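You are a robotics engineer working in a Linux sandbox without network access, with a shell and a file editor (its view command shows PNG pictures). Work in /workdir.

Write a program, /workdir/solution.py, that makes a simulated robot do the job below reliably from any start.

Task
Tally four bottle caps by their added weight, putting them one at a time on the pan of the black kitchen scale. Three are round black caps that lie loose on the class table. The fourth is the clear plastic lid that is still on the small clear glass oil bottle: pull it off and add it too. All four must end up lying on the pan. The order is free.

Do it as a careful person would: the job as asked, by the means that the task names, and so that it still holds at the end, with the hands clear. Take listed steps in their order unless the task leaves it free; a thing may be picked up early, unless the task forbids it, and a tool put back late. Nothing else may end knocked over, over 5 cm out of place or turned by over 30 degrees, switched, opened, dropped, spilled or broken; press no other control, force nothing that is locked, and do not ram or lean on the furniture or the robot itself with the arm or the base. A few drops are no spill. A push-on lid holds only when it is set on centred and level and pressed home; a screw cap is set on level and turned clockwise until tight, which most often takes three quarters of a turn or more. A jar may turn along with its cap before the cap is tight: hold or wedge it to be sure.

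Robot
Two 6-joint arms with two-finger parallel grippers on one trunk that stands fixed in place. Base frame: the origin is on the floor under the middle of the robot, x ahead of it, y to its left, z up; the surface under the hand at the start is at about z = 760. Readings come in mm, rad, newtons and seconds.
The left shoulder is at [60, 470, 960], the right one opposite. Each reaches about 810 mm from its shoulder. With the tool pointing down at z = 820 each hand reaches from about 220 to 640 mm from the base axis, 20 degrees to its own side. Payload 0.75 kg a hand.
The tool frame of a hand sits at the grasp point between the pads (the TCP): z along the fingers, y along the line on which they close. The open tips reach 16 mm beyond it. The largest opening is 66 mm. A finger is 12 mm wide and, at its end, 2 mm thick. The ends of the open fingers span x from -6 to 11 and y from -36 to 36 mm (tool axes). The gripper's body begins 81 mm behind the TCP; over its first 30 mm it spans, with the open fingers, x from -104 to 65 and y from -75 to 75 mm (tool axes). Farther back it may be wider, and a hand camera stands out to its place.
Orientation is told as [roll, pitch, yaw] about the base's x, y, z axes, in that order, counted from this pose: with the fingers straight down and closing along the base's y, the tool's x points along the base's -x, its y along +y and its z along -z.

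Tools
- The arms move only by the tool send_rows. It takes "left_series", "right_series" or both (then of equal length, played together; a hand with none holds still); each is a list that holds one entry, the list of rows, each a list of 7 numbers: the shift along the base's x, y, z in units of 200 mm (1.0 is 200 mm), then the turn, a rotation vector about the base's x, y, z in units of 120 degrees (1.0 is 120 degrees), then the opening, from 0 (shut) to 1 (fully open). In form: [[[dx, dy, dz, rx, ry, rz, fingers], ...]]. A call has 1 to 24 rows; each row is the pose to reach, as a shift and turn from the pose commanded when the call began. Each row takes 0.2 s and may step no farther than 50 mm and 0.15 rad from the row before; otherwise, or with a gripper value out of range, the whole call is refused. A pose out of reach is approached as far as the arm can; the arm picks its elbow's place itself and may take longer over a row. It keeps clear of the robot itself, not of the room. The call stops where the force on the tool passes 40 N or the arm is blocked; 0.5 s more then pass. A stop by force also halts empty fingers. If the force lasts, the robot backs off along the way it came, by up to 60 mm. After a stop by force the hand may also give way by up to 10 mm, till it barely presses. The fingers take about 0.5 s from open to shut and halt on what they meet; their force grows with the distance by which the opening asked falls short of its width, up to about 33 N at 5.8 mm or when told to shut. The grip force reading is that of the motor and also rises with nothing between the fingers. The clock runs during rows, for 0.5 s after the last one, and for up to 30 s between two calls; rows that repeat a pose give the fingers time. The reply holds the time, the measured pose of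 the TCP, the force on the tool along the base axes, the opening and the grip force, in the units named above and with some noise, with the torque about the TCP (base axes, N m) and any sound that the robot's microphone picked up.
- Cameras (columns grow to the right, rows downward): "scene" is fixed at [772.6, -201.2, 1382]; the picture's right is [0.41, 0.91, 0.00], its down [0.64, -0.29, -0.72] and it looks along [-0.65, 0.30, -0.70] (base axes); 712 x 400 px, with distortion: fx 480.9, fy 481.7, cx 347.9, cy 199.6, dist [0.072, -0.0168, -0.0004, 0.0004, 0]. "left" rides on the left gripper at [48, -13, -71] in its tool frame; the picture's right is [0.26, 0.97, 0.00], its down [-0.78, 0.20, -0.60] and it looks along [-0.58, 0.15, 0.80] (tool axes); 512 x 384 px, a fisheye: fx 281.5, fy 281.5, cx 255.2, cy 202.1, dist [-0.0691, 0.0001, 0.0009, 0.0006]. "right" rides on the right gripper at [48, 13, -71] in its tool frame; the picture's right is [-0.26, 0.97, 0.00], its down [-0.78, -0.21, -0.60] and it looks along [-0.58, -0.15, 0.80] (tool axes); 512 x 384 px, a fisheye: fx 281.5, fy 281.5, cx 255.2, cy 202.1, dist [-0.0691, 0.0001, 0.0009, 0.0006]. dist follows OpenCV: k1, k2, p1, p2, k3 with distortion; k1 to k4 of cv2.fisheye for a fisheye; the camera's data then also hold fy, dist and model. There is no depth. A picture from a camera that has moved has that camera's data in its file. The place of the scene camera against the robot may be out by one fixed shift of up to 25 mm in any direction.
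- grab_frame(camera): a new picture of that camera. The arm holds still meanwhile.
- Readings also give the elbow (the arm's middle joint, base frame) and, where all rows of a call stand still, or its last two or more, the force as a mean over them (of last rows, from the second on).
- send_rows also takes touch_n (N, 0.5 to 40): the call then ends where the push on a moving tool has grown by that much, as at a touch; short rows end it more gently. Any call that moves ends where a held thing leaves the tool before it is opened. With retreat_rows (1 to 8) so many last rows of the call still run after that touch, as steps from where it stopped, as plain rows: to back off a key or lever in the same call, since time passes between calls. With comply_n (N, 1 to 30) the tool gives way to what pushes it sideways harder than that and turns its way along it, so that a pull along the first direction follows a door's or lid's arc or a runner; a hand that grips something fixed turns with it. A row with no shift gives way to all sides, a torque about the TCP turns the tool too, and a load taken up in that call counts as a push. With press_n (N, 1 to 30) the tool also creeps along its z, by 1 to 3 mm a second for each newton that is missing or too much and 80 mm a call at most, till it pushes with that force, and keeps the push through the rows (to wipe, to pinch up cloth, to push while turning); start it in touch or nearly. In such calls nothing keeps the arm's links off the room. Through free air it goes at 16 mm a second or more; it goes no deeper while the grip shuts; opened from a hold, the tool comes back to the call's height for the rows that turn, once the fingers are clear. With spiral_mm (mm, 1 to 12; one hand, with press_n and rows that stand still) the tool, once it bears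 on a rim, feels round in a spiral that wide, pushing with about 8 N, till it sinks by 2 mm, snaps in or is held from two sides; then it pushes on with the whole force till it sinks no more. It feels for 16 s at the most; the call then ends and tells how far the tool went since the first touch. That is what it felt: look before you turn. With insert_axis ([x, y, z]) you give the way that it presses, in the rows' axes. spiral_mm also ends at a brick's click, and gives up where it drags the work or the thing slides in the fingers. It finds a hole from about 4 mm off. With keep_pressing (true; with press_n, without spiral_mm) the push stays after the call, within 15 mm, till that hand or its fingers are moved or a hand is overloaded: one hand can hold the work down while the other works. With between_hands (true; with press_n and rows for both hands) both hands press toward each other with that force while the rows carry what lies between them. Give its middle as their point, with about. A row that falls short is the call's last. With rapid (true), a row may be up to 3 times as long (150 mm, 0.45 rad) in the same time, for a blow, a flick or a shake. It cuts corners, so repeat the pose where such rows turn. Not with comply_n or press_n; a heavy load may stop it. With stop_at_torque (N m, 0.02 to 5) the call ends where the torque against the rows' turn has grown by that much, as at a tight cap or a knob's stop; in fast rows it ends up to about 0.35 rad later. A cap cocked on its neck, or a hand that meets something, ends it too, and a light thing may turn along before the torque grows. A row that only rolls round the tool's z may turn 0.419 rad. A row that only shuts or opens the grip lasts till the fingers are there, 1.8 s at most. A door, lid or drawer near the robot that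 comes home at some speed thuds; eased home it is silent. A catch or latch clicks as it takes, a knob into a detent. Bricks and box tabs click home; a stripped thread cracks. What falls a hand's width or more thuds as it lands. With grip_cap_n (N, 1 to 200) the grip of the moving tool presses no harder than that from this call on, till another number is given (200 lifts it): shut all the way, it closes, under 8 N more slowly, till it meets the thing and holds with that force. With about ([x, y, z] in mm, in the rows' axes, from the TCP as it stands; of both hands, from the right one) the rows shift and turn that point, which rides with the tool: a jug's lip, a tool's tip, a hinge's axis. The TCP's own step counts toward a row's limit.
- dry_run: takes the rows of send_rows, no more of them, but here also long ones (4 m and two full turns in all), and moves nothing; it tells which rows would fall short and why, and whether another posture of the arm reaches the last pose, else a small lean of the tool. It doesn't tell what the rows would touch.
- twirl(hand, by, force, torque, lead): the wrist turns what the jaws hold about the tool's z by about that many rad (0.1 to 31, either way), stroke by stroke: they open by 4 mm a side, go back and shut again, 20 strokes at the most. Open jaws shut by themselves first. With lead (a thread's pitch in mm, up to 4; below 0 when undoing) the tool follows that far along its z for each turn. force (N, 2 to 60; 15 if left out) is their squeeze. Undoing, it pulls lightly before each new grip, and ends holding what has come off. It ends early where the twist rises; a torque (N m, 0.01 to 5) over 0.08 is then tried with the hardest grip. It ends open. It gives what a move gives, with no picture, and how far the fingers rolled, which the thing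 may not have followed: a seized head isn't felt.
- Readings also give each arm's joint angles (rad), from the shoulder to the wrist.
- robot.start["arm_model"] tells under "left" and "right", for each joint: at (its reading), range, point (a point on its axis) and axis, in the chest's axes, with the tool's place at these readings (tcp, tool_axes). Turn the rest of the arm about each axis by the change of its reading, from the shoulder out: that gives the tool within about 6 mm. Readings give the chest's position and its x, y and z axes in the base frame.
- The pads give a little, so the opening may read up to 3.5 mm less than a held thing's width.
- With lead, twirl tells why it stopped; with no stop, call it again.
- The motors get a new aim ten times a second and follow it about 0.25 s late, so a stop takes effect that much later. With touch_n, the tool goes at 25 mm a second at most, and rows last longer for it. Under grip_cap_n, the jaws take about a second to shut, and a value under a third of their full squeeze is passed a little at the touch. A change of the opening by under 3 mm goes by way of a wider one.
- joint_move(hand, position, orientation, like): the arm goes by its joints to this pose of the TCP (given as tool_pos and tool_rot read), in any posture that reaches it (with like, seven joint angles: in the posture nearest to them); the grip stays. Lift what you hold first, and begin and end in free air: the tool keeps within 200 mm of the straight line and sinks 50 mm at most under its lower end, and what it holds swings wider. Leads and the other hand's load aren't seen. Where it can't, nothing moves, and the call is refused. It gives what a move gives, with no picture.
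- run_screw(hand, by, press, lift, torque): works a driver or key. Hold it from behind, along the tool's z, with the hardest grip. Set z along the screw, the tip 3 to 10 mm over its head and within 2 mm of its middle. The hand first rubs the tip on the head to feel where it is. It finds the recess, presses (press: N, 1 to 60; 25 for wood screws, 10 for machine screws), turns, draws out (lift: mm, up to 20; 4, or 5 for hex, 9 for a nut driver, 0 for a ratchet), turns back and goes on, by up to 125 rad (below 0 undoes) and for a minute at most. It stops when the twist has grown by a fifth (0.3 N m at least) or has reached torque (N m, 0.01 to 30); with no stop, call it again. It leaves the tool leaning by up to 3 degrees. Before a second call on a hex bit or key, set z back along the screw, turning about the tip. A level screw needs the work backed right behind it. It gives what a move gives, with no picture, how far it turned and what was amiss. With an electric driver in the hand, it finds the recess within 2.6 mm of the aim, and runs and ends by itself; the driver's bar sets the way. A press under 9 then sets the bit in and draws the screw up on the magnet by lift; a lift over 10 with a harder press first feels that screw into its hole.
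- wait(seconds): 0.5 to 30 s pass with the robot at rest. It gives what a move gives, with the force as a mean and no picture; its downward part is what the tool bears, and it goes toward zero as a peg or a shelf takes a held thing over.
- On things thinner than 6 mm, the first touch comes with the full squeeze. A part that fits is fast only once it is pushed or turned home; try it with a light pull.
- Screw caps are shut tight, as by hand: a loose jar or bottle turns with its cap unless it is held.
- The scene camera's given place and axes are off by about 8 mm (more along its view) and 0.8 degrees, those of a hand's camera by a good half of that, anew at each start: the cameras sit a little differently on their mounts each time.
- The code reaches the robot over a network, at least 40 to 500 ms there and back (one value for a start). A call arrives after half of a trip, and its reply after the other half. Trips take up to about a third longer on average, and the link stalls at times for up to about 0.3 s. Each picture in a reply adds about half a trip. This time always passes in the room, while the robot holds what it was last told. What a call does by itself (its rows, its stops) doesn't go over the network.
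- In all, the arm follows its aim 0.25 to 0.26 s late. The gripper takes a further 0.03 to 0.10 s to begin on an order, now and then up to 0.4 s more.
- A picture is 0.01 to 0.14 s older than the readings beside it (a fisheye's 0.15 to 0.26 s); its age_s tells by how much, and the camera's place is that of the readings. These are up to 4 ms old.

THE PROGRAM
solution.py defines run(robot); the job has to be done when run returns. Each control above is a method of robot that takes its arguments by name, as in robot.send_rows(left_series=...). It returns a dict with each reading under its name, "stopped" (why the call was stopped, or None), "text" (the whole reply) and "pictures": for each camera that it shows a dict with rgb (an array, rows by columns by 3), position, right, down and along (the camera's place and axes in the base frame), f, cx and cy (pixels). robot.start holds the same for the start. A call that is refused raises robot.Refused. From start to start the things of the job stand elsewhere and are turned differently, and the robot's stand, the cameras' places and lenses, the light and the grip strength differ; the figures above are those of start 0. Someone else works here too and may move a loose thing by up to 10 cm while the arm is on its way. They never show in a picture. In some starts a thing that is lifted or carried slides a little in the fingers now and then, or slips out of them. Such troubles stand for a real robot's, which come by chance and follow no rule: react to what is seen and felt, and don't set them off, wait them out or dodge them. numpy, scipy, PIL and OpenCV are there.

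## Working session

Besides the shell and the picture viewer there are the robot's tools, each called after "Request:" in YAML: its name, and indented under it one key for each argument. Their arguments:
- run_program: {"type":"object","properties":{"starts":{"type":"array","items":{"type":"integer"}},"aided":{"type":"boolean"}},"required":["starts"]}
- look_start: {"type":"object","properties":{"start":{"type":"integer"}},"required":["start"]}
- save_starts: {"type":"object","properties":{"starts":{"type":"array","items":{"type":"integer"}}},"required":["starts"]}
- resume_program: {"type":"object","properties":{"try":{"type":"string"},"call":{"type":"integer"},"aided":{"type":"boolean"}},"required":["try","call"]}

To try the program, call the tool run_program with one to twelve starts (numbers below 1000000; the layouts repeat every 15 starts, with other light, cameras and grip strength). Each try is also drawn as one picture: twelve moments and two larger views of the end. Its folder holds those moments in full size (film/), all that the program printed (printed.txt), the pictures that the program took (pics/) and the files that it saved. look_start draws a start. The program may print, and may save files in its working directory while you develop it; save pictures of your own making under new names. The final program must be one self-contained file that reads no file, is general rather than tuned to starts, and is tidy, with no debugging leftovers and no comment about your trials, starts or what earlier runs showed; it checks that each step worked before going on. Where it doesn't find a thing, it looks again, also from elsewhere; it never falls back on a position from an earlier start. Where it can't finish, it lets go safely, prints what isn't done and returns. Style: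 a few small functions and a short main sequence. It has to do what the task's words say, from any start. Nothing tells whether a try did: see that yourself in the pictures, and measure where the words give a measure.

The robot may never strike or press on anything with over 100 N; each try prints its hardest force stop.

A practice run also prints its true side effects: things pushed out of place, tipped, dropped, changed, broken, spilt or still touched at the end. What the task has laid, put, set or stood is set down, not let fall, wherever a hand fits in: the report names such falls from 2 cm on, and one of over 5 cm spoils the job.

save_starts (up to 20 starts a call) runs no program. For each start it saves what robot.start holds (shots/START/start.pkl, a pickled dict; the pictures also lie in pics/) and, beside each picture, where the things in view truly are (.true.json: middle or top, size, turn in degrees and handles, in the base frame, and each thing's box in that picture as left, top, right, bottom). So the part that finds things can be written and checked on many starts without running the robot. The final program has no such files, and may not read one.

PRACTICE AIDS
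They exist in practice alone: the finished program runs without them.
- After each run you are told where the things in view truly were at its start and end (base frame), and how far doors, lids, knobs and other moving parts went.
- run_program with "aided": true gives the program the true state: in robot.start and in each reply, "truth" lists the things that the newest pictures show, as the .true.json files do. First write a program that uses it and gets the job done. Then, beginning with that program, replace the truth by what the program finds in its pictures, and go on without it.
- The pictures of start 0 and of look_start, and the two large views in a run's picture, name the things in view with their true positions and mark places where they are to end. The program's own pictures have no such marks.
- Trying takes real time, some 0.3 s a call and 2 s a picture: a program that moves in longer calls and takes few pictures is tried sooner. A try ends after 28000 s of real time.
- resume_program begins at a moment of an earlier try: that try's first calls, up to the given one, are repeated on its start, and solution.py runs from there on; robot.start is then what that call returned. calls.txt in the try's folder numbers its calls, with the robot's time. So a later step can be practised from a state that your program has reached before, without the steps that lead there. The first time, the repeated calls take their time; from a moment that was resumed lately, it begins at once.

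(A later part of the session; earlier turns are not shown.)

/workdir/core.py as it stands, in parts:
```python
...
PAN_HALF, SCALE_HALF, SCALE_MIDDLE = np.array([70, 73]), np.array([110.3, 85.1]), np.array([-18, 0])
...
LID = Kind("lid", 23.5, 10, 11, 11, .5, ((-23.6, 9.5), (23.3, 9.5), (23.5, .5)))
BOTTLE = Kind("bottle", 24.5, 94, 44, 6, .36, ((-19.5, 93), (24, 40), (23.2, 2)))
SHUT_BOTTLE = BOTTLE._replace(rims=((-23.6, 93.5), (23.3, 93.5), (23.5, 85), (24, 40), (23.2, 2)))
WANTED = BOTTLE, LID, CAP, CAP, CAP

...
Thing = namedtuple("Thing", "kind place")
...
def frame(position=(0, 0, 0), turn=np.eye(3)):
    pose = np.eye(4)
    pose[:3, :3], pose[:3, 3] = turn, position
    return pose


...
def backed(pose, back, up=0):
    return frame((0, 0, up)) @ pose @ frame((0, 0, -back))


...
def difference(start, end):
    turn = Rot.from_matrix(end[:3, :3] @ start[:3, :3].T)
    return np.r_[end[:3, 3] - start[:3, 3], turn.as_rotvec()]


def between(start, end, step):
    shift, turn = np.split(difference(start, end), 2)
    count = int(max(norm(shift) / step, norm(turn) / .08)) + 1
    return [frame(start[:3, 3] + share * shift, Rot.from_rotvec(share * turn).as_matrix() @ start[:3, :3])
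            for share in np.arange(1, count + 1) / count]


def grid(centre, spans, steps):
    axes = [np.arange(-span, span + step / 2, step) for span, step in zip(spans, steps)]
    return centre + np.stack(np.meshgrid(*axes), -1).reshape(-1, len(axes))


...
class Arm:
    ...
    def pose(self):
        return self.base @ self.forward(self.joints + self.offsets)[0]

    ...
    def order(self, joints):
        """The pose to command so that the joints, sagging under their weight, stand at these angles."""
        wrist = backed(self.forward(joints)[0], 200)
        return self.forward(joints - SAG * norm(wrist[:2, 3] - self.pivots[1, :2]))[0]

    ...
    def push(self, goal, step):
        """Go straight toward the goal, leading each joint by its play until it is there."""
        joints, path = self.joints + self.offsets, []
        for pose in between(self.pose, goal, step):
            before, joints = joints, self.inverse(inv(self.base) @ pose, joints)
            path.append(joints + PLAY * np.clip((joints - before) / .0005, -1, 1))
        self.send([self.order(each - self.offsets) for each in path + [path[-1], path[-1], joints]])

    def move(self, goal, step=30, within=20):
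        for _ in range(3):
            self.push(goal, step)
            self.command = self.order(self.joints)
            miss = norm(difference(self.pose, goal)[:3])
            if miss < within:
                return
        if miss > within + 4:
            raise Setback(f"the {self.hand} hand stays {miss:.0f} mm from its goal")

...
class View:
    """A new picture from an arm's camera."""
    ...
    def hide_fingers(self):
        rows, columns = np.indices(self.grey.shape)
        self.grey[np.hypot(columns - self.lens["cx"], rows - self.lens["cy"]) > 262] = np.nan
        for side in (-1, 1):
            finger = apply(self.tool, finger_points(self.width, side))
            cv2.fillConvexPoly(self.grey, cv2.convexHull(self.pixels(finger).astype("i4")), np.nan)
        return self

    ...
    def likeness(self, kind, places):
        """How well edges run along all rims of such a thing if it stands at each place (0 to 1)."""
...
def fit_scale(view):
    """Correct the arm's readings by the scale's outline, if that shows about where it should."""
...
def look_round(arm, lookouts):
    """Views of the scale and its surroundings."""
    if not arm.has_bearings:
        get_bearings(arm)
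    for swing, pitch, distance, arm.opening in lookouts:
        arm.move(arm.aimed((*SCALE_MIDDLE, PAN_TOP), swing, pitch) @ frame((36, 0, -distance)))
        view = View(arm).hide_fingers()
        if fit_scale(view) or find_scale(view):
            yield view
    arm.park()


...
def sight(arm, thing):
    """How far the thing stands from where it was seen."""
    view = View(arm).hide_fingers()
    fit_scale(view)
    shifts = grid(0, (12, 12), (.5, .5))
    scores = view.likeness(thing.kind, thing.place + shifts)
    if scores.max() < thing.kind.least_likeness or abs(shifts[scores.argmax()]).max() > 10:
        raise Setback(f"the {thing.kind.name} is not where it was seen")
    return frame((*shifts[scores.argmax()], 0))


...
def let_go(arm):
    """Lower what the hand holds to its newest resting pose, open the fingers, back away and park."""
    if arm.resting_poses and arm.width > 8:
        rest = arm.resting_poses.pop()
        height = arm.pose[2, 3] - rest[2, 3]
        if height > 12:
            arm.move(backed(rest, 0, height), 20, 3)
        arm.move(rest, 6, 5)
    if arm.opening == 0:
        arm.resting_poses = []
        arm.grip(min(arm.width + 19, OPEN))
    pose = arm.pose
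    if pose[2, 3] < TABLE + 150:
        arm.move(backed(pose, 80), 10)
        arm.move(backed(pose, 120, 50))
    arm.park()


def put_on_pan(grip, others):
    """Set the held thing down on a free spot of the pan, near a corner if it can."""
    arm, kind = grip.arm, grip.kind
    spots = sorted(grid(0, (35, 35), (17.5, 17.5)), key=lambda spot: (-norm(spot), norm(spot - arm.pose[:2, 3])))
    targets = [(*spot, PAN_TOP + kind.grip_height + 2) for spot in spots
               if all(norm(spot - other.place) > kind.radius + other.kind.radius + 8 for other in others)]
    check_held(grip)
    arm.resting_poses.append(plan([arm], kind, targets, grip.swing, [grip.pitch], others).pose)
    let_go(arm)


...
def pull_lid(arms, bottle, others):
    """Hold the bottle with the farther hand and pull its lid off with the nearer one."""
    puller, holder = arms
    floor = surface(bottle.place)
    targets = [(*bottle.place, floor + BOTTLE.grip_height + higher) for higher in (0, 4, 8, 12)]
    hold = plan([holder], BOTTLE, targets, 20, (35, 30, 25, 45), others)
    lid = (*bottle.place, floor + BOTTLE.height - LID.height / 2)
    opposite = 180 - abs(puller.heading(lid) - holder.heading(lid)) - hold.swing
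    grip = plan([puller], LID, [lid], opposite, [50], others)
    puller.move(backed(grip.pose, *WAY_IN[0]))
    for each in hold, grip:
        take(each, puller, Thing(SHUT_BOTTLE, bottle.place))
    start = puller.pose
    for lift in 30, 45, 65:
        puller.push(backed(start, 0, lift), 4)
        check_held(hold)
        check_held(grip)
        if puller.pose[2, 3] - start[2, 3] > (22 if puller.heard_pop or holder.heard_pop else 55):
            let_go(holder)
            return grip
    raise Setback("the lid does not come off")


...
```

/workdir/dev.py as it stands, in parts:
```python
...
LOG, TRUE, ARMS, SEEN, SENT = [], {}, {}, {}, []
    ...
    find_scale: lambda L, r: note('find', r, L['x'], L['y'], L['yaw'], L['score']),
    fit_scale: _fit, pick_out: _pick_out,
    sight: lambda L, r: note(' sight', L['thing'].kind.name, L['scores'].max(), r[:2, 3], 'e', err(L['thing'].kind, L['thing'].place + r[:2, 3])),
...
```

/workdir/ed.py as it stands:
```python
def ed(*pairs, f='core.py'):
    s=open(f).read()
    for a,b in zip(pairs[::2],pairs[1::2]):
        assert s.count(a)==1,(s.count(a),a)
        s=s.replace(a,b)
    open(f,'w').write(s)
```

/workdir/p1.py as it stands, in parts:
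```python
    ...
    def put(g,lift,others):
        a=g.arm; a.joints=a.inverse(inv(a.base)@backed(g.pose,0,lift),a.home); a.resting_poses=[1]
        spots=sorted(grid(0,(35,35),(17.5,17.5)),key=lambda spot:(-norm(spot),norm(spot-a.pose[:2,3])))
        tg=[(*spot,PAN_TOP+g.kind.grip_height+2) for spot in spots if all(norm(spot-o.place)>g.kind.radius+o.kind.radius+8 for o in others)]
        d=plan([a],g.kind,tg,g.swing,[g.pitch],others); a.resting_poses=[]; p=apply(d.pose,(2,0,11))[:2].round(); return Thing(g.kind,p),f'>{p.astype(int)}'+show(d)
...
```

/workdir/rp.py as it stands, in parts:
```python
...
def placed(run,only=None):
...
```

View /workdir/v/a.png

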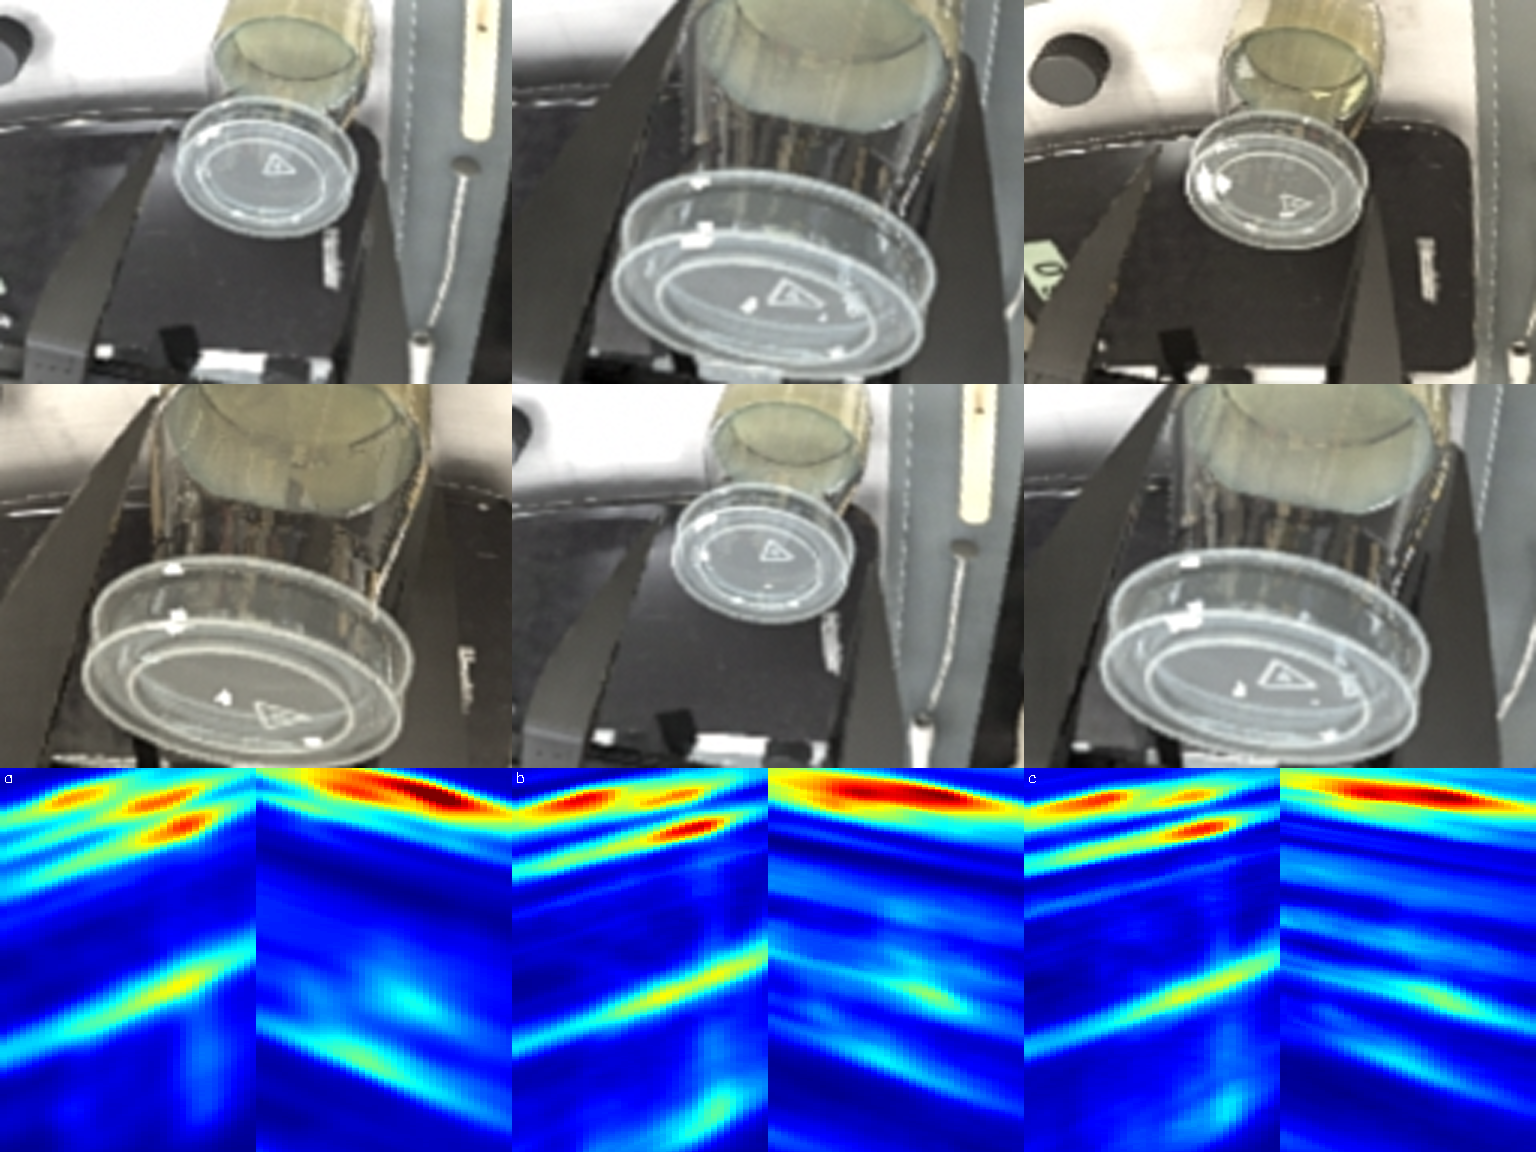

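```bash
cd /workdir && grep "^\[1[456] " runs/011_start7/notes.txt | grep fit; cat > q5.py <<'E'
from rp import *
V=pickle.load(open('watch.pkl','rb')); G=grid(0,(12,12),(.5,.5)); W=grid(0,(100,100),(2,2))
L5=((-23.5,9),(23.2,9),(24,.5),(-16.7,9.5),(16,8.5)); up=lambda r:tuple((a,b+84) for a,b in r)
for k,r in {'old':SHUT_BOTTLE.rims,'L3':up(L5[:3]),'L5':up(L5),'L5+oil':up(L5)+((24,41),)}.items():
    K=BOTTLE._replace(rims=r); res={}
    for run,i,v,c in V:
        s=v.likeness(K,c+G); f=v.likeness(K,c+W); res.setdefault(i,[]).append((s.max(),*G[s.argmax()],f[norm(W,axis=1)>12].max()))
    for i,x in res.items(): x=np.array(x); print(k,i,'true %.2f %.2f false %.2f'%(x[:,0].min(),np.median(x[:,0]),x[:,3].max()),'err',x[:,1:3].mean(0),abs(x[:,1:3]).max(0))
G=grid(0,(190,240),(2,2))
for k,r in {'old':LID.rims,'L5':L5}.items():
    res=[]
    for run in sorted(glob.glob('runs/01[12]_*')):
        X=list(placed(run,(20,21,22,23))); T=X[0][2]; S=[v.hide_fingers().likeness(LID._replace(rims=r),G).reshape(241,-1) for i,v,_ in X]; m=np.sort([np.maximum(s,.95*cv2.dilate(s,None)).ravel() for s in S],0)[-2:].mean(0)
        d=norm(G-T['plastic lid'][0][:2],axis=1); res.append((m[d<8].max(),m[d>25].max(),d[m.argmax()]))
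    res=np.array(res); print(k,res[:,0],res[:,1],res[:,2].max())
E
python q5.py
```

```text
[14 75.8]    fit left True 69 [-0.  -0.   0.   0.1  0.  -0.  -0.  -0.   0.   0.3  0.1  0.1  0. ]
[15 78.2]    fit left True 63 [-0.   0.  -0.  -0.   0.  -0.   0.  -0.   0.   0.2  0.3 -0.   0.1]
[16 80.1]    fit left True 47 [-0.   0.  -0.  -0.1 -0.6  0.1  0.  -0.   0.   0.1  0.3 -0.   0.1]
old 14 true 0.39 0.50 false 0.23 err [0.42 0.33] [1.  1.5]
old 16 true 0.37 0.49 false 0.24 err [0.79 0.33] [4. 1.]
old 17 true 0.37 0.46 false 0.25 err [ 0.42 -0.04] [4.  1.5]
old 18 true 0.51 0.56 false 0.26 err [0.5  0.79] [3.  2.5]
old 19 true 0.45 0.54 false 0.30 err [0.46 0.83] [2.5 3. ]
L3 14 true 0.64 0.70 false 0.34 err [0.12 0.08] [1.  1.5]
L3 16 true 0.65 0.73 false 0.34 err [0.33 0.17] [4. 1.]
L3 17 true 0.67 0.75 false 0.31 err [0.17 0.04] [4. 2.]
L3 18 true 0.71 0.76 false 0.38 err [0.42 0.5 ] [3.  2.5]
L3 19 true 0.66 0.76 false 0.34 err [0.5  0.83] [2.5 2.5]
L5 14 true 0.62 0.64 false 0.35 err [-0.12 -0.33] [1.5 2. ]
L5 16 true 0.61 0.66 false 0.28 err [ 0.38 -0.08] [4.  1.5]
L5 17 true 0.64 0.68 false 0.28 err [ 0.12 -0.29] [3.5 2. ]
L5 18 true 0.73 0.76 false 0.30 err [0.38 0.12] [3. 3.]
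L5 19 true 0.69 0.78 false 0.28 err [0.54 0.75] [2.5 3.5]
L5+oil 14 true 0.58 0.63 false 0.30 err [ 0.   -0.42] [0.5 1.5]
L5+oil 16 true 0.56 0.63 false 0.26 err [ 0.42 -0.17] [4.  1.5]
L5+oil 17 true 0.58 0.62 false 0.27 err [ 0.21 -0.46] [4. 2.]
L5+oil 18 true 0.65 0.70 false 0.27 err [0.38 0.12] [2.5 2.5]
L5+oil 19 true 0.63 0.71 false 0.25 err [0.62 0.46] [3. 3.]
old [0.74 0.76 0.79 0.74 0.73 0.74 0.7  0.75 0.8  0.7 ] [0.38 0.38 0.37 0.38 0.38 0.36 0.43 0.38 0.38 0.39] 2.23606797749979
L5 [0.65 0.68 0.71 0.61 0.61 0.63 0.61 0.68 0.72 0.6 ] [0.33 0.33 0.33 0.32 0.31 0.33 0.36 0.36 0.35 0.33] 2.23606797749979
```

```bash
cd /workdir && python - <<'E'
from ed import ed
ed('''SHUT_BOTTLE = BOTTLE._replace(rims=((-23.6, 93.5), (23.3, 93.5), (23.5, 85), (24, 40), (23.2, 2)))
''','''LID_ON_BOTTLE = LID._replace(rims=((-23.5, 93), (23.2, 93), (24, 84.5)))
''','Thing(SHUT_BOTTLE,','Thing(LID_ON_BOTTLE,',
'''    view = View(arm).hide_fingers()
    fit_scale(view)
    shifts = grid(0, (12, 12), (.5, .5))
    scores = view.likeness(thing.kind, thing.place + shifts)
''','''    shifts = grid(0, (12, 12), (.5, .5))
    scores = View(arm).hide_fingers().likeness(thing.kind, thing.place + shifts)
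''',
'''def between(start, end, step):
    shift, turn = np.split(difference(start, end), 2)
    count = int(max(norm(shift) / step, norm(turn) / .08)) + 1
    return [frame(start[:3, 3] + share * shift, Rot.from_rotvec(share * turn).as_matrix() @ start[:3, :3])
            for share in np.arange(1, count + 1) / count]
''','''def blend(start, end, share):
    shift, turn = np.split(share * difference(start, end), 2)
    return frame(start[:3, 3] + shift, Rot.from_rotvec(turn).as_matrix() @ start[:3, :3])


def between(start, end, step):
    shift, turn = np.split(difference(start, end), 2)
    count = int(max(norm(shift) / step, norm(turn) / .08)) + 1
    return [blend(start, end, (index + 1) / count) for index in range(count)]
''',
'''        for _ in range(3):
            self.push(goal, step)
            self.command = self.order(self.joints)
''','''        """Push until the readings are near the goal, learning from them what pose is really commanded."""
        for _ in range(3):
            self.push(goal, step)
            self.command = blend(self.command, self.order(self.joints), .5)
''','within + 4','within + 6',
'''            arm.move(backed(rest, 0, height), 20, 3)
        arm.move(rest, 6, 5)
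''','''            arm.move(backed(rest, 0, height), 20, 8)
        arm.move(rest, 6, 8)
''',
'''    spots = sorted(grid(0, (35, 35), (17.5, 17.5)), key=lambda spot: (-norm(spot), norm(spot - arm.pose[:2, 3])))
''','''    spots = grid(0, (1, 1), (.5, .5)) * (PAN_HALF.min() - kind.radius - 15)
    spots = sorted(spots, key=lambda spot: (-norm(spot), norm(spot - arm.pose[:2, 3])))
''')
ed("grid(0,(35,35),(17.5,17.5))","grid(0,(1,1),(.5,.5))*(55-g.kind.radius)","(3,0)]","(3,0),(3,.015),(3,-.02)]",f='p1.py')
ed("    fit_scale: _fit,","    View.hide_fingers: lambda L, v: SEEN.update({len(LOG) - 1: (v.camera, v.tool)}) if LOG[-1][1]['pictures'][LOG[-1][0]] is v.lens else 0,\n    fit_scale: _fit,",f='dev.py')
E
python p1.py; cat core.py dev.py > solution.py; grep -h 'loose\|!!' runs/01[012]*/notes.txt | grep -v "'heard: pop'\]" | cut -c1-250; grep -h "fit" runs/01[12]*/notes.txt | awk '{print substr($1,2), $6}' | python -c "
import sys
d={}
for l in sys.stdin: a,b=map(int,l.split()); d.setdefault(a,[]).append(b)
print({k:(min(v),max(v)) for k,v in sorted(d.items()) if k in(2,3,4,7,8,9,10,11,12,13,20,21,22,23,41,42,43,44)})"
```

```text
0 [398. -20.] [ 42. 125.] r20/35(z806 q1 0.96 q4 0.38) l60/50>[ 32 -32] l15/50 | l0/70>[-41  41] l0/70 | r0/70>[-41 -41] r0/70 | r0/70>[41 41] r0/70 0.2s
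7 [398. -70.] [ 65. 125.] r20/35(z806 q1 0.88 q4 0.37) l62/50>[-32  32] l17/50 | l0/70>[41 41] l-20/70 | r0/70>[-41 -41] r0/70 | r0/70>[ 41 -41] r0/70 0.1s
8 [448. -20.] [ 45. 128.] r20/35(z806 q1 1.09 q4 0.44) l67/50>[ 32 -32] l22/50 | l0/70>[-41  41] l0/70 | r0/70>[-41 -41] r0/70 | r0/70>[41 41] r0/70 0.2s
9 [398.  30.] [ 42. 125.] r20/35(z806 q1 1.13 q4 0.46) l62/50>[ 32 -32] l17/50 | l0/70>[-41  41] l0/70 | r0/70>[-41 -41] r0/70 | r0/70>[41 41] r0/70 0.1s
3 [448.  30.] [ 42. 125.] r10/30(z806 q1 1.21 q4 0.28) l78/50>[-32  32] l18/50 | l0/70>[-41 -41] l0/70 | r0/70>[ 41 -41] r0/70 | r0/70>[  0 -41] r-30/70 0.2s
3 [448.  30.] [ 42. 125.] r10/30(z806 q1 1.21 q4 0.28) l78/50>[-32  32] l18/50 | l0/70>[-41 -41] l0/70 | r0/70>[ 41 -41] r0/70 | r0/70>[  0 -41] r-30/70 0.2s
3 [448.  30.] [ 42. 125.] r10/30(z814 q1 1.19 q4 0.29) l78/50>[-32  32] l18/50 | l0/70>[-41 -41] l0/70 | r0/70>[ 41 -41] r0/70 | r0/70>[  0 -41] r-30/70 0.3s
{2: (70, 96), 3: (74, 86), 4: (73, 93), 7: (43, 96), 8: (71, 81), 9: (75, 94), 10: (92, 97), 11: (71, 82), 12: (91, 96), 13: (85, 94), 20: (75, 87), 21: (73, 93), 22: (73, 90), 23: (75, 94), 41: (74, 87), 42: (74, 94), 43: (73, 85), 44: (76, 94)}
```

Request:
run_program:
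  starts: [101,102,103,104,105,106,107,108]

```text
start 101: the program ran to its end; ended at 314 s after 161 calls; force stops 0; side effects: none; picture: runs/013_start101/film.png
truly, at the start (base frame, mm): bottle cap middle [350.0, 100.0, 770.0], turned -90.0 degrees; kitchen scale pan top [398.0, -20.0, 780.0], turned -90.0 degrees; bottle cap middle [350.0, -140.0, 770.0], turned -90.0 degrees; bottle cap middle [440.0, -140.0, 770.0], turned -90.0 degrees; oil bottle middle [440.0, 105.0, 807.0], turned -90.0 degrees; plastic lid middle [440.0, 105.0, 851.0], turned -90.0 degrees; spatula middle [378.0, -187.0, 765.0], turned -1.0 degrees; candle wick middle [395.0, 258.0, 833.0], turned -90.0 degrees; probe cap middle [303.0, 170.0, 765.0], turned -89.0 degrees; thermometer middle [377.0, 172.0, 774.0], turned -89.0 degrees; kitchen scale tare button middle [294.0, -75.0, 781.0], slid to -0.0 (shut 0.0, open 2.0); wooden lid middle [518.0, -333.0, 839.0], turned -90.0 degrees; wicked jar middle [395.0, 258.0, 800.0], turned -90.0 degrees; kitchen scale middle [380.0, -20.0, 771.0], turned -90.0 degrees; wick tube middle [514.0, -161.0, 767.0], turned 2.0 degrees; screw lid middle [597.0, -146.0, 840.0], turned -95.0 degrees
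truly, at the end (base frame, mm): bottle cap middle [355.0, 20.0, 788.0], turned -94.0 degrees; kitchen scale pan top [398.0, -20.0, 780.0], turned -90.0 degrees; bottle cap middle [358.0, -62.0, 788.0], turned -85.0 degrees; bottle cap middle [439.0, 22.0, 788.0], turned -79.0 degrees; oil bottle middle [440.0, 105.0, 807.0], turned -90.0 degrees; candle wick middle [395.0, 258.0, 833.0], turned -90.0 degrees; wicked jar middle [395.0, 258.0, 800.0], turned -90.0 degrees; probe cap middle [303.0, 170.0, 764.0], turned -89.0 degrees; candle snuffer middle [305.0, 400.0, 776.0], turned -90.0 degrees; lighter button middle [395.0, 325.0, 775.0], slid to -0.0 (shut 0.0, open 1.0); probe cap middle [305.0, -408.0, 765.0], turned -92.0 degrees; arc lighter middle [379.0, 324.0, 767.0], turned -87.0 degrees; spatula middle [378.0, -187.0, 765.0], turned -1.0 degrees; wooden lid middle [510.0, 260.0, 839.0], turned -90.0 degrees; kitchen scale tare button middle [294.0, -75.0, 781.0], slid to -0.0 (shut 0.0, open 2.0); thermometer middle [377.0, 172.0, 774.0], turned -89.0 degrees
truly, parts that move: kitchen scale tare button slides from 0 (shut) to 2 (open) mm: -0 at the start, -0 to -0 on the way, -0 at the end; lighter button slides from 0 (shut) to 1 (open) mm: -0 at the start, -0 to -0 on the way, -0 at the end; power button slides from 0 (shut) to 1 (open) mm: -0 at the start, -0 to -0 on the way, -0 at the end; unit button slides from 0 (shut) to 1 (open) mm: -0 at the start, -0 to -0 on the way, -0 at the end; dial turns from 0 (shut) to 355 (open) degrees: 0 at the start, 0 to 0 on the way, 0 at the end; melter heat switch turns from 0 (shut) to 14 (open) degrees: -0 at the start, -0 to -0 on the way, -0 at the end
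Done: the three caps and the lid lie on the pan.

start 102: the program ran to its end; ended at 326 s after 159 calls; force stops 0; side effects: none; picture: runs/013_start102/film.png
truly, at the start (base frame, mm): bottle cap middle [350.0, 100.0, 770.0], turned -90.0 degrees; kitchen scale pan top [398.0, -20.0, 780.0], turned -90.0 degrees; bottle cap middle [350.0, -140.0, 770.0], turned -90.0 degrees; bottle cap middle [440.0, -140.0, 770.0], turned -90.0 degrees; oil bottle middle [440.0, 105.0, 807.0], turned -90.0 degrees; plastic lid middle [440.0, 105.0, 851.0], turned -90.0 degrees; kitchen scale tare button middle [294.0, -75.0, 781.0], slid to -0.0 (shut 0.0, open 2.0); candle wick middle [395.0, 258.0, 833.0], turned -90.0 degrees; probe cap middle [303.0, 171.0, 765.0], turned -89.0 degrees; kitchen scale middle [380.0, -20.0, 771.0], turned -90.0 degrees; spatula middle [378.0, -187.0, 765.0], turned -1.0 degrees; wicked jar middle [395.0, 258.0, 800.0], turned -90.0 degrees; laminated menu middle [382.0, -10.0, 761.0], turned -91.0 degrees; work mat middle [400.0, -15.0, 760.0], turned -90.0 degrees; thermometer middle [377.0, 172.0, 774.0], turned -89.0 degrees; wooden lid middle [510.0, 260.0, 839.0], turned -90.0 degrees
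truly, at the end (base frame, mm): bottle cap middle [357.0, 18.0, 788.0], turned -94.0 degrees; kitchen scale pan top [398.0, -20.0, 780.0], turned -90.0 degrees; bottle cap middle [357.0, -60.0, 788.0], turned -85.0 degrees; bottle cap middle [440.0, 22.0, 788.0], turned -79.0 degrees; oil bottle middle [440.0, 106.0, 807.0], turned -90.0 degrees; candle wick middle [395.0, 258.0, 833.0], turned -90.0 degrees; wicked jar middle [395.0, 258.0, 800.0], turned -90.0 degrees; probe cap middle [303.0, 170.0, 765.0], turned -89.0 degrees; probe cap middle [305.0, -408.0, 765.0], turned -92.0 degrees; arc lighter middle [379.0, 324.0, 767.0], turned -87.0 degrees; spatula middle [378.0, -187.0, 765.0], turned -1.0 degrees; wooden lid middle [510.0, 260.0, 839.0], turned -90.0 degrees; kitchen scale tare button middle [294.0, -75.0, 781.0], slid to -0.0 (shut 0.0, open 2.0); thermometer middle [377.0, 172.0, 774.0], turned -89.0 degrees; wooden lid middle [518.0, -333.0, 839.0], turned -90.0 degrees; candle jar middle [510.0, 260.0, 800.0], turned -90.0 degrees
truly, parts that move: kitchen scale tare button slides from 0 (shut) to 2 (open) mm: -0 at the start, -0 to -0 on the way, -0 at the end; power button slides from 0 (shut) to 1 (open) mm: -0 at the start, -0 to -0 on the way, -0 at the end; unit button slides from 0 (shut) to 1 (open) mm: -0 at the start, -0 to -0 on the way, -0 at the end; dial turns from 0 (shut) to 355 (open) degrees: 0 at the start, 0 to 0 on the way, 0 at the end; melter heat switch turns from 0 (shut) to 14 (open) degrees: -0 at the start, -0 to -0 on the way, -0 at the end; lighter button slides from 0 (shut) to 1 (open) mm: -0 at the start, -0 to -0 on the way, -0 at the end
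Done: the three caps and the lid lie on the pan.

start 103: the program ran to its end; ended at 291 s after 156 calls; force stops 0; side effects: none; picture: runs/013_start103/film.png
truly, at the start (base frame, mm): bottle cap middle [350.0, 100.0, 770.0], turned -90.0 degrees; kitchen scale pan top [398.0, -20.0, 780.0], turned -90.0 degrees; bottle cap middle [350.0, -140.0, 770.0], turned -90.0 degrees; bottle cap middle [440.0, -140.0, 770.0], turned -90.0 degrees; oil bottle middle [440.0, 105.0, 807.0], turned -90.0 degrees; plastic lid middle [440.0, 105.0, 851.0], turned -90.0 degrees; kitchen scale tare button middle [294.0, -75.0, 781.0], slid to -0.0 (shut 0.0, open 2.0); spatula middle [378.0, -187.0, 765.0], turned -1.0 degrees; kitchen scale middle [380.0, -20.0, 771.0], turned -90.0 degrees; candle wick middle [395.0, 258.0, 833.0], turned -90.0 degrees; laminated menu middle [382.0, -10.0, 761.0], turned -91.0 degrees; work mat middle [400.0, -16.0, 760.0], turned -90.0 degrees; probe cap middle [303.0, 170.0, 765.0], turned -89.0 degrees; thermometer middle [377.0, 172.0, 774.0], turned -89.0 degrees; wicked jar middle [395.0, 258.0, 800.0], turned -90.0 degrees; wooden lid middle [510.0, 260.0, 839.0], turned -90.0 degrees
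truly, at the end (base frame, mm): bottle cap middle [354.0, 22.0, 788.0], turned -95.0 degrees; kitchen scale pan top [398.0, -20.0, 780.0], turned -90.0 degrees; bottle cap middle [357.0, -63.0, 788.0], turned -85.0 degrees; bottle cap middle [441.0, 22.0, 788.0], turned -78.0 degrees; oil bottle middle [441.0, 106.0, 807.0], turned -90.0 degrees; candle wick middle [395.0, 258.0, 833.0], turned -90.0 degrees; wicked jar middle [395.0, 258.0, 800.0], turned -90.0 degrees; probe cap middle [303.0, 170.0, 765.0], turned -89.0 degrees; candle snuffer middle [305.0, 400.0, 776.0], turned -90.0 degrees; lighter button middle [395.0, 325.0, 775.0], slid to -0.0 (shut 0.0, open 1.0); probe cap middle [305.0, -408.0, 765.0], turned -92.0 degrees; spatula middle [378.0, -187.0, 765.0], turned -1.0 degrees; arc lighter middle [379.0, 324.0, 767.0], turned -87.0 degrees; kitchen scale tare button middle [294.0, -75.0, 781.0], slid to -0.0 (shut 0.0, open 2.0); wooden lid middle [510.0, 260.0, 839.0], turned -90.0 degrees; thermometer middle [377.0, 172.0, 774.0], turned -89.0 degrees
truly, parts that move: kitchen scale tare button slides from 0 (shut) to 2 (open) mm: -0 at the start, -0 to -0 on the way, -0 at the end; lighter button slides from 0 (shut) to 1 (open) mm: -0 at the start, -0 to -0 on the way, -0 at the end; power button slides from 0 (shut) to 1 (open) mm: -0 at the start, -0 to -0 on the way, -0 at the end; unit button slides from 0 (shut) to 1 (open) mm: -0 at the start, -0 to -0 on the way, -0 at the end; dial turns from 0 (shut) to 355 (open) degrees: 0 at the start, 0 to 0 on the way, 0 at the end; melter heat switch turns from 0 (shut) to 14 (open) degrees: -0 at the start, -0 to -0 on the way, -0 at the end
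Done: the three caps and the lid lie on the pan.

start 104: the program ran to its end; ended at 319 s after 157 calls; force stops 0; side effects: none; picture: runs/013_start104/film.png
truly, at the start (base frame, mm): bottle cap middle [400.0, 150.0, 770.0], turned -90.0 degrees; kitchen scale pan top [448.0, 30.0, 780.0], turned -90.0 degrees; bottle cap middle [400.0, -90.0, 770.0], turned -90.0 degrees; bottle cap middle [490.0, -90.0, 770.0], turned -90.0 degrees; oil bottle middle [490.0, 155.0, 807.0], turned -90.0 degrees; plastic lid middle [490.0, 155.0, 851.0], turned -90.0 degrees; candle wick middle [445.0, 308.0, 833.0], turned -90.0 degrees; wicked jar middle [445.0, 308.0, 800.0], turned -90.0 degrees; kitchen scale tare button middle [344.0, -25.0, 781.0], slid to -0.0 (shut 0.0, open 2.0); probe cap middle [353.0, 220.0, 765.0], turned -89.0 degrees; wooden lid middle [560.0, 310.0, 839.0], turned -90.0 degrees; thermometer middle [427.0, 222.0, 774.0], turned -89.0 degrees; wick sticker middle [445.0, 308.0, 771.0], turned -90.0 degrees; kitchen scale middle [430.0, 30.0, 771.0], turned -90.0 degrees; spatula middle [428.0, -137.0, 765.0], turned -1.0 degrees; candle jar middle [560.0, 310.0, 800.0], turned -90.0 degrees
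truly, at the end (base frame, mm): bottle cap middle [407.0, -12.0, 788.0], turned -101.0 degrees; kitchen scale pan top [448.0, 30.0, 780.0], turned -90.0 degrees; bottle cap middle [491.0, -10.0, 788.0], turned -91.0 degrees; bottle cap middle [450.0, -9.0, 788.0], turned -102.0 degrees; oil bottle middle [489.0, 156.0, 807.0], turned -90.0 degrees; probe cap middle [353.0, 220.0, 765.0], turned -89.0 degrees; candle wick middle [445.0, 308.0, 833.0], turned -90.0 degrees; probe cap middle [355.0, -358.0, 765.0], turned -92.0 degrees; wicked jar middle [445.0, 308.0, 800.0], turned -90.0 degrees; lighter button middle [445.0, 375.0, 775.0], slid to -0.0 (shut 0.0, open 1.0); arc lighter middle [429.0, 374.0, 767.0], turned -87.0 degrees; thermometer middle [427.0, 222.0, 774.0], turned -89.0 degrees; spatula middle [428.0, -137.0, 765.0], turned -1.0 degrees; plastic lid middle [414.0, 63.0, 785.0], turned -43.0 degrees; kitchen scale tare button middle [344.0, -25.0, 781.0], slid to -0.0 (shut 0.0, open 2.0); wooden lid middle [560.0, 310.0, 839.0], turned -90.0 degrees
truly, parts that move: kitchen scale tare button slides from 0 (shut) to 2 (open) mm: -0 at the start, -0 to -0 on the way, -0 at the end; lighter button slides from 0 (shut) to 1 (open) mm: -0 at the start, -0 to -0 on the way, -0 at the end; power button slides from 0 (shut) to 1 (open) mm: -0 at the start, -0 to -0 on the way, -0 at the end; unit button slides from 0 (shut) to 1 (open) mm: -0 at the start, -0 to -0 on the way, -0 at the end; dial turns from 0 (shut) to 355 (open) degrees: 0 at the start, 0 to 0 on the way, 0 at the end; melter heat switch turns from 0 (shut) to 14 (open) degrees: -0 at the start, -0 to -0 on the way, -0 at the end
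Done: the three caps and the lid lie on the pan.

start 105: the program ran to its end; ended at 294 s after 156 calls; force stops 0; side effects: none; picture: runs/013_start105/film.png
truly, at the start (base frame, mm): bottle cap middle [350.0, 100.0, 770.0], turned -90.0 degrees; kitchen scale pan top [398.0, -20.0, 780.0], turned -90.0 degrees; bottle cap middle [350.0, -140.0, 770.0], turned -90.0 degrees; bottle cap middle [440.0, -140.0, 770.0], turned -90.0 degrees; oil bottle middle [440.0, 105.0, 807.0], turned -90.0 degrees; kitchen scale tare button middle [294.0, -75.0, 781.0], slid to -0.0 (shut 0.0, open 2.0); spatula middle [378.0, -187.0, 765.0], turned -1.0 degrees; kitchen scale middle [380.0, -20.0, 771.0], turned -90.0 degrees; laminated menu middle [382.0, -10.0, 761.0], turned -91.0 degrees; work mat middle [400.0, -16.0, 760.0], turned -90.0 degrees; plastic lid middle [440.0, 105.0, 851.0], turned -90.0 degrees; melter lid middle [600.0, -14.0, 938.0], turned 174.0 degrees; wick tube middle [514.0, -161.0, 767.0], turned 2.0 degrees; screw lid middle [597.0, -146.0, 840.0], turned -95.0 degrees; candle wick middle [395.0, 258.0, 833.0], turned -90.0 degrees; probe cap middle [303.0, 170.0, 765.0], turned -89.0 degrees
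truly, at the end (base frame, mm): bottle cap middle [357.0, 22.0, 788.0], turned -95.0 degrees; kitchen scale pan top [398.0, -20.0, 780.0], turned -90.0 degrees; bottle cap middle [362.0, -58.0, 788.0], turned -85.0 degrees; bottle cap middle [442.0, 25.0, 788.0], turned -79.0 degrees; oil bottle middle [440.0, 106.0, 807.0], turned -90.0 degrees; candle wick middle [395.0, 258.0, 833.0], turned -90.0 degrees; wicked jar middle [395.0, 258.0, 800.0], turned -90.0 degrees; probe cap middle [303.0, 170.0, 765.0], turned -89.0 degrees; probe cap middle [305.0, -408.0, 765.0], turned -92.0 degrees; spatula middle [378.0, -187.0, 765.0], turned -1.0 degrees; arc lighter middle [379.0, 324.0, 767.0], turned -87.0 degrees; kitchen scale tare button middle [294.0, -75.0, 781.0], slid to -0.0 (shut 0.0, open 2.0); wooden lid middle [510.0, 260.0, 839.0], turned -90.0 degrees; thermometer middle [377.0, 172.0, 774.0], turned -89.0 degrees; wooden lid middle [518.0, -333.0, 839.0], turned -90.0 degrees; thermometer middle [379.0, -410.0, 774.0], turned -92.0 degrees
truly, parts that move: kitchen scale tare button slides from 0 (shut) to 2 (open) mm: -0 at the start, -0 to -0 on the way, -0 at the end; power button slides from 0 (shut) to 1 (open) mm: -0 at the start, -0 to -0 on the way, -0 at the end; unit button slides from 0 (shut) to 1 (open) mm: -0 at the start, -0 to -0 on the way, -0 at the end; dial turns from 0 (shut) to 355 (open) degrees: 0 at the start, 0 to 0 on the way, 0 at the end; melter heat switch turns from 0 (shut) to 14 (open) degrees: -0 at the start, -0 to -0 on the way, -0 at the end; lighter button slides from 0 (shut) to 1 (open) mm: -0 at the start, -0 to -0 on the way, -0 at the end
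Done: the three caps and the lid lie on the pan.

start 106: the program ran to its end; ended at 299 s after 159 calls; force stops 0; side effects: none; picture: runs/013_start106/film.png
truly, at the start (base frame, mm): bottle cap middle [350.0, 100.0, 770.0], turned -90.0 degrees; kitchen scale pan top [398.0, -20.0, 780.0], turned -90.0 degrees; bottle cap middle [350.0, -140.0, 770.0], turned -90.0 degrees; bottle cap middle [440.0, -140.0, 770.0], turned -90.0 degrees; oil bottle middle [440.0, 105.0, 807.0], turned -90.0 degrees; plastic lid middle [440.0, 105.0, 851.0], turned -90.0 degrees; candle wick middle [395.0, 258.0, 833.0], turned -90.0 degrees; probe cap middle [303.0, 171.0, 765.0], turned -89.0 degrees; thermometer middle [377.0, 172.0, 774.0], turned -89.0 degrees; kitchen scale middle [380.0, -20.0, 771.0], turned -90.0 degrees; wicked jar middle [395.0, 258.0, 800.0], turned -90.0 degrees; laminated menu middle [382.0, -10.0, 761.0], turned -91.0 degrees; wooden lid middle [510.0, 260.0, 839.0], turned -90.0 degrees; kitchen scale tare button middle [294.0, -75.0, 781.0], slid to -0.0 (shut 0.0, open 2.0); work mat middle [400.0, -15.0, 760.0], turned -90.0 degrees; melter lid middle [600.0, -14.0, 938.0], turned 174.0 degrees
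truly, at the end (base frame, mm): bottle cap middle [358.0, 20.0, 788.0], turned -94.0 degrees; kitchen scale pan top [398.0, -20.0, 780.0], turned -90.0 degrees; bottle cap middle [356.0, -61.0, 788.0], turned -80.0 degrees; bottle cap middle [439.0, 21.0, 788.0], turned -79.0 degrees; oil bottle middle [440.0, 106.0, 807.0], turned -90.0 degrees; candle wick middle [395.0, 258.0, 833.0], turned -90.0 degrees; wicked jar middle [395.0, 258.0, 800.0], turned -90.0 degrees; probe cap middle [303.0, 171.0, 765.0], turned -89.0 degrees; candle snuffer middle [305.0, 400.0, 776.0], turned -90.0 degrees; probe cap middle [305.0, -408.0, 765.0], turned -92.0 degrees; spatula middle [378.0, -187.0, 765.0], turned -1.0 degrees; arc lighter middle [379.0, 324.0, 767.0], turned -87.0 degrees; kitchen scale tare button middle [294.0, -75.0, 781.0], slid to -0.0 (shut 0.0, open 2.0); wooden lid middle [510.0, 260.0, 839.0], turned -90.0 degrees; thermometer middle [377.0, 172.0, 774.0], turned -89.0 degrees; wooden lid middle [518.0, -333.0, 839.0], turned -90.0 degrees
truly, parts that move: kitchen scale tare button slides from 0 (shut) to 2 (open) mm: -0 at the start, -0 to -0 on the way, -0 at the end; power button slides from 0 (shut) to 1 (open) mm: -0 at the start, -0 to -0 on the way, -0 at the end; unit button slides from 0 (shut) to 1 (open) mm: -0 at the start, -0 to -0 on the way, -0 at the end; dial turns from 0 (shut) to 355 (open) degrees: 0 at the start, 0 to 0 on the way, 0 at the end; melter heat switch turns from 0 (shut) to 14 (open) degrees: -0 at the start, -0 to -0 on the way, -0 at the end; lighter button slides from 0 (shut) to 1 (open) mm: -0 at the start, -0 to -0 on the way, -0 at the end
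Done: the three caps and the lid lie on the pan.

start 107: the program ran to its end; ended at 311 s after 156 calls; force stops 0; side effects: none; picture: runs/013_start107/film.png
truly, at the start (base frame, mm): bottle cap middle [350.0, 100.0, 770.0], turned -90.0 degrees; kitchen scale pan top [398.0, -20.0, 780.0], turned -90.0 degrees; bottle cap middle [350.0, -140.0, 770.0], turned -90.0 degrees; bottle cap middle [440.0, -140.0, 770.0], turned -90.0 degrees; oil bottle middle [440.0, 105.0, 807.0], turned -90.0 degrees; plastic lid middle [440.0, 105.0, 851.0], turned -90.0 degrees; kitchen scale tare button middle [294.0, -75.0, 781.0], slid to -0.0 (shut 0.0, open 2.0); candle wick middle [395.0, 258.0, 833.0], turned -90.0 degrees; spatula middle [378.0, -187.0, 765.0], turned -1.0 degrees; probe cap middle [303.0, 171.0, 765.0], turned -89.0 degrees; kitchen scale middle [380.0, -20.0, 771.0], turned -90.0 degrees; wicked jar middle [395.0, 258.0, 800.0], turned -90.0 degrees; laminated menu middle [382.0, -10.0, 761.0], turned -91.0 degrees; work mat middle [400.0, -15.0, 760.0], turned -90.0 degrees; thermometer middle [377.0, 172.0, 774.0], turned -89.0 degrees; wooden lid middle [510.0, 260.0, 839.0], turned -90.0 degrees
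truly, at the end (base frame, mm): bottle cap middle [357.0, 18.0, 788.0], turned -95.0 degrees; kitchen scale pan top [398.0, -20.0, 780.0], turned -90.0 degrees; bottle cap middle [358.0, -60.0, 788.0], turned -85.0 degrees; bottle cap middle [440.0, 23.0, 788.0], turned -79.0 degrees; oil bottle middle [441.0, 105.0, 807.0], turned -90.0 degrees; candle wick middle [395.0, 258.0, 833.0], turned -90.0 degrees; wicked jar middle [395.0, 258.0, 800.0], turned -90.0 degrees; probe cap middle [303.0, 170.0, 765.0], turned -89.0 degrees; candle snuffer middle [305.0, 400.0, 776.0], turned -90.0 degrees; probe cap middle [305.0, -408.0, 765.0], turned -92.0 degrees; spatula middle [378.0, -187.0, 765.0], turned -1.0 degrees; arc lighter middle [379.0, 324.0, 767.0], turned -87.0 degrees; kitchen scale tare button middle [294.0, -75.0, 781.0], slid to -0.0 (shut 0.0, open 2.0); wooden lid middle [510.0, 260.0, 839.0], turned -90.0 degrees; thermometer middle [377.0, 172.0, 774.0], turned -89.0 degrees; wooden lid middle [518.0, -333.0, 839.0], turned -90.0 degrees
truly, parts that move: kitchen scale tare button slides from 0 (shut) to 2 (open) mm: -0 at the start, -0 to -0 on the way, -0 at the end; power button slides from 0 (shut) to 1 (open) mm: -0 at the start, -0 to -0 on the way, -0 at the end; unit button slides from 0 (shut) to 1 (open) mm: -0 at the start, -0 to -0 on the way, -0 at the end; dial turns from 0 (shut) to 355 (open) degrees: 0 at the start, 0 to 0 on the way, 0 at the end; melter heat switch turns from 0 (shut) to 14 (open) degrees: -0 at the start, -0 to -0 on the way, -0 at the end; lighter button slides from 0 (shut) to 1 (open) mm: -0 at the start, -0 to -0 on the way, -0 at the end
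Done: the three caps and the lid lie on the pan.

start 108: the program ran to its end; ended at 333 s after 161 calls; force stops 0; side effects: none; picture: runs/013_start108/film.png
truly, at the start (base frame, mm): bottle cap middle [400.0, 150.0, 770.0], turned -90.0 degrees; kitchen scale pan top [448.0, 30.0, 780.0], turned -90.0 degrees; bottle cap middle [400.0, -90.0, 770.0], turned -90.0 degrees; bottle cap middle [490.0, -90.0, 770.0], turned -90.0 degrees; oil bottle middle [490.0, 155.0, 807.0], turned -90.0 degrees; plastic lid middle [490.0, 155.0, 851.0], turned -90.0 degrees; kitchen scale tare button middle [344.0, -25.0, 781.0], slid to -0.0 (shut 0.0, open 2.0); candle wick middle [445.0, 308.0, 833.0], turned -90.0 degrees; probe cap middle [353.0, 220.0, 765.0], turned -89.0 degrees; kitchen scale middle [430.0, 30.0, 771.0], turned -90.0 degrees; spatula middle [428.0, -137.0, 765.0], turned -1.0 degrees; wicked jar middle [445.0, 308.0, 800.0], turned -90.0 degrees; laminated menu middle [432.0, 40.0, 761.0], turned -91.0 degrees; thermometer middle [427.0, 222.0, 774.0], turned -89.0 degrees; work mat middle [451.0, 34.0, 760.0], turned -90.0 degrees; wooden lid middle [560.0, 310.0, 839.0], turned -90.0 degrees
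truly, at the end (base frame, mm): bottle cap middle [411.0, 65.0, 788.0], turned -96.0 degrees; kitchen scale pan top [448.0, 30.0, 780.0], turned -90.0 degrees; bottle cap middle [408.0, -12.0, 788.0], turned -85.0 degrees; bottle cap middle [406.0, 28.0, 788.0], turned -67.0 degrees; oil bottle middle [490.0, 155.0, 807.0], turned -90.0 degrees; probe cap middle [353.0, 220.0, 764.0], turned -89.0 degrees; candle wick middle [445.0, 308.0, 833.0], turned -90.0 degrees; probe cap middle [355.0, -358.0, 765.0], turned -92.0 degrees; wicked jar middle [445.0, 308.0, 800.0], turned -90.0 degrees; spatula middle [428.0, -137.0, 765.0], turned -1.0 degrees; arc lighter middle [429.0, 374.0, 767.0], turned -87.0 degrees; thermometer middle [427.0, 222.0, 774.0], turned -89.0 degrees; kitchen scale tare button middle [344.0, -25.0, 781.0], slid to -0.0 (shut 0.0, open 2.0); wooden lid middle [560.0, 310.0, 839.0], turned -90.0 degrees; thermometer middle [429.0, -360.0, 774.0], turned -92.0 degrees; wooden lid middle [568.0, -283.0, 839.0], turned -90.0 degrees
truly, parts that move: kitchen scale tare button slides from 0 (shut) to 2 (open) mm: -0 at the start, -0 to -0 on the way, -0 at the end; power button slides from 0 (shut) to 1 (open) mm: -0 at the start, -0 to -0 on the way, -0 at the end; unit button slides from 0 (shut) to 1 (open) mm: -0 at the start, -0 to -0 on the way, -0 at the end; dial turns from 0 (shut) to 355 (open) degrees: 0 at the start, 0 to 0 on the way, 0 at the end; melter heat switch turns from 0 (shut) to 14 (open) degrees: -0 at the start, -0 to -0 on the way, -0 at the end; lighter button slides from 0 (shut) to 1 (open) mm: -0 at the start, -0 to -0 on the way, -0 at the end
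Done: the three caps and the lid lie on the pan.
```

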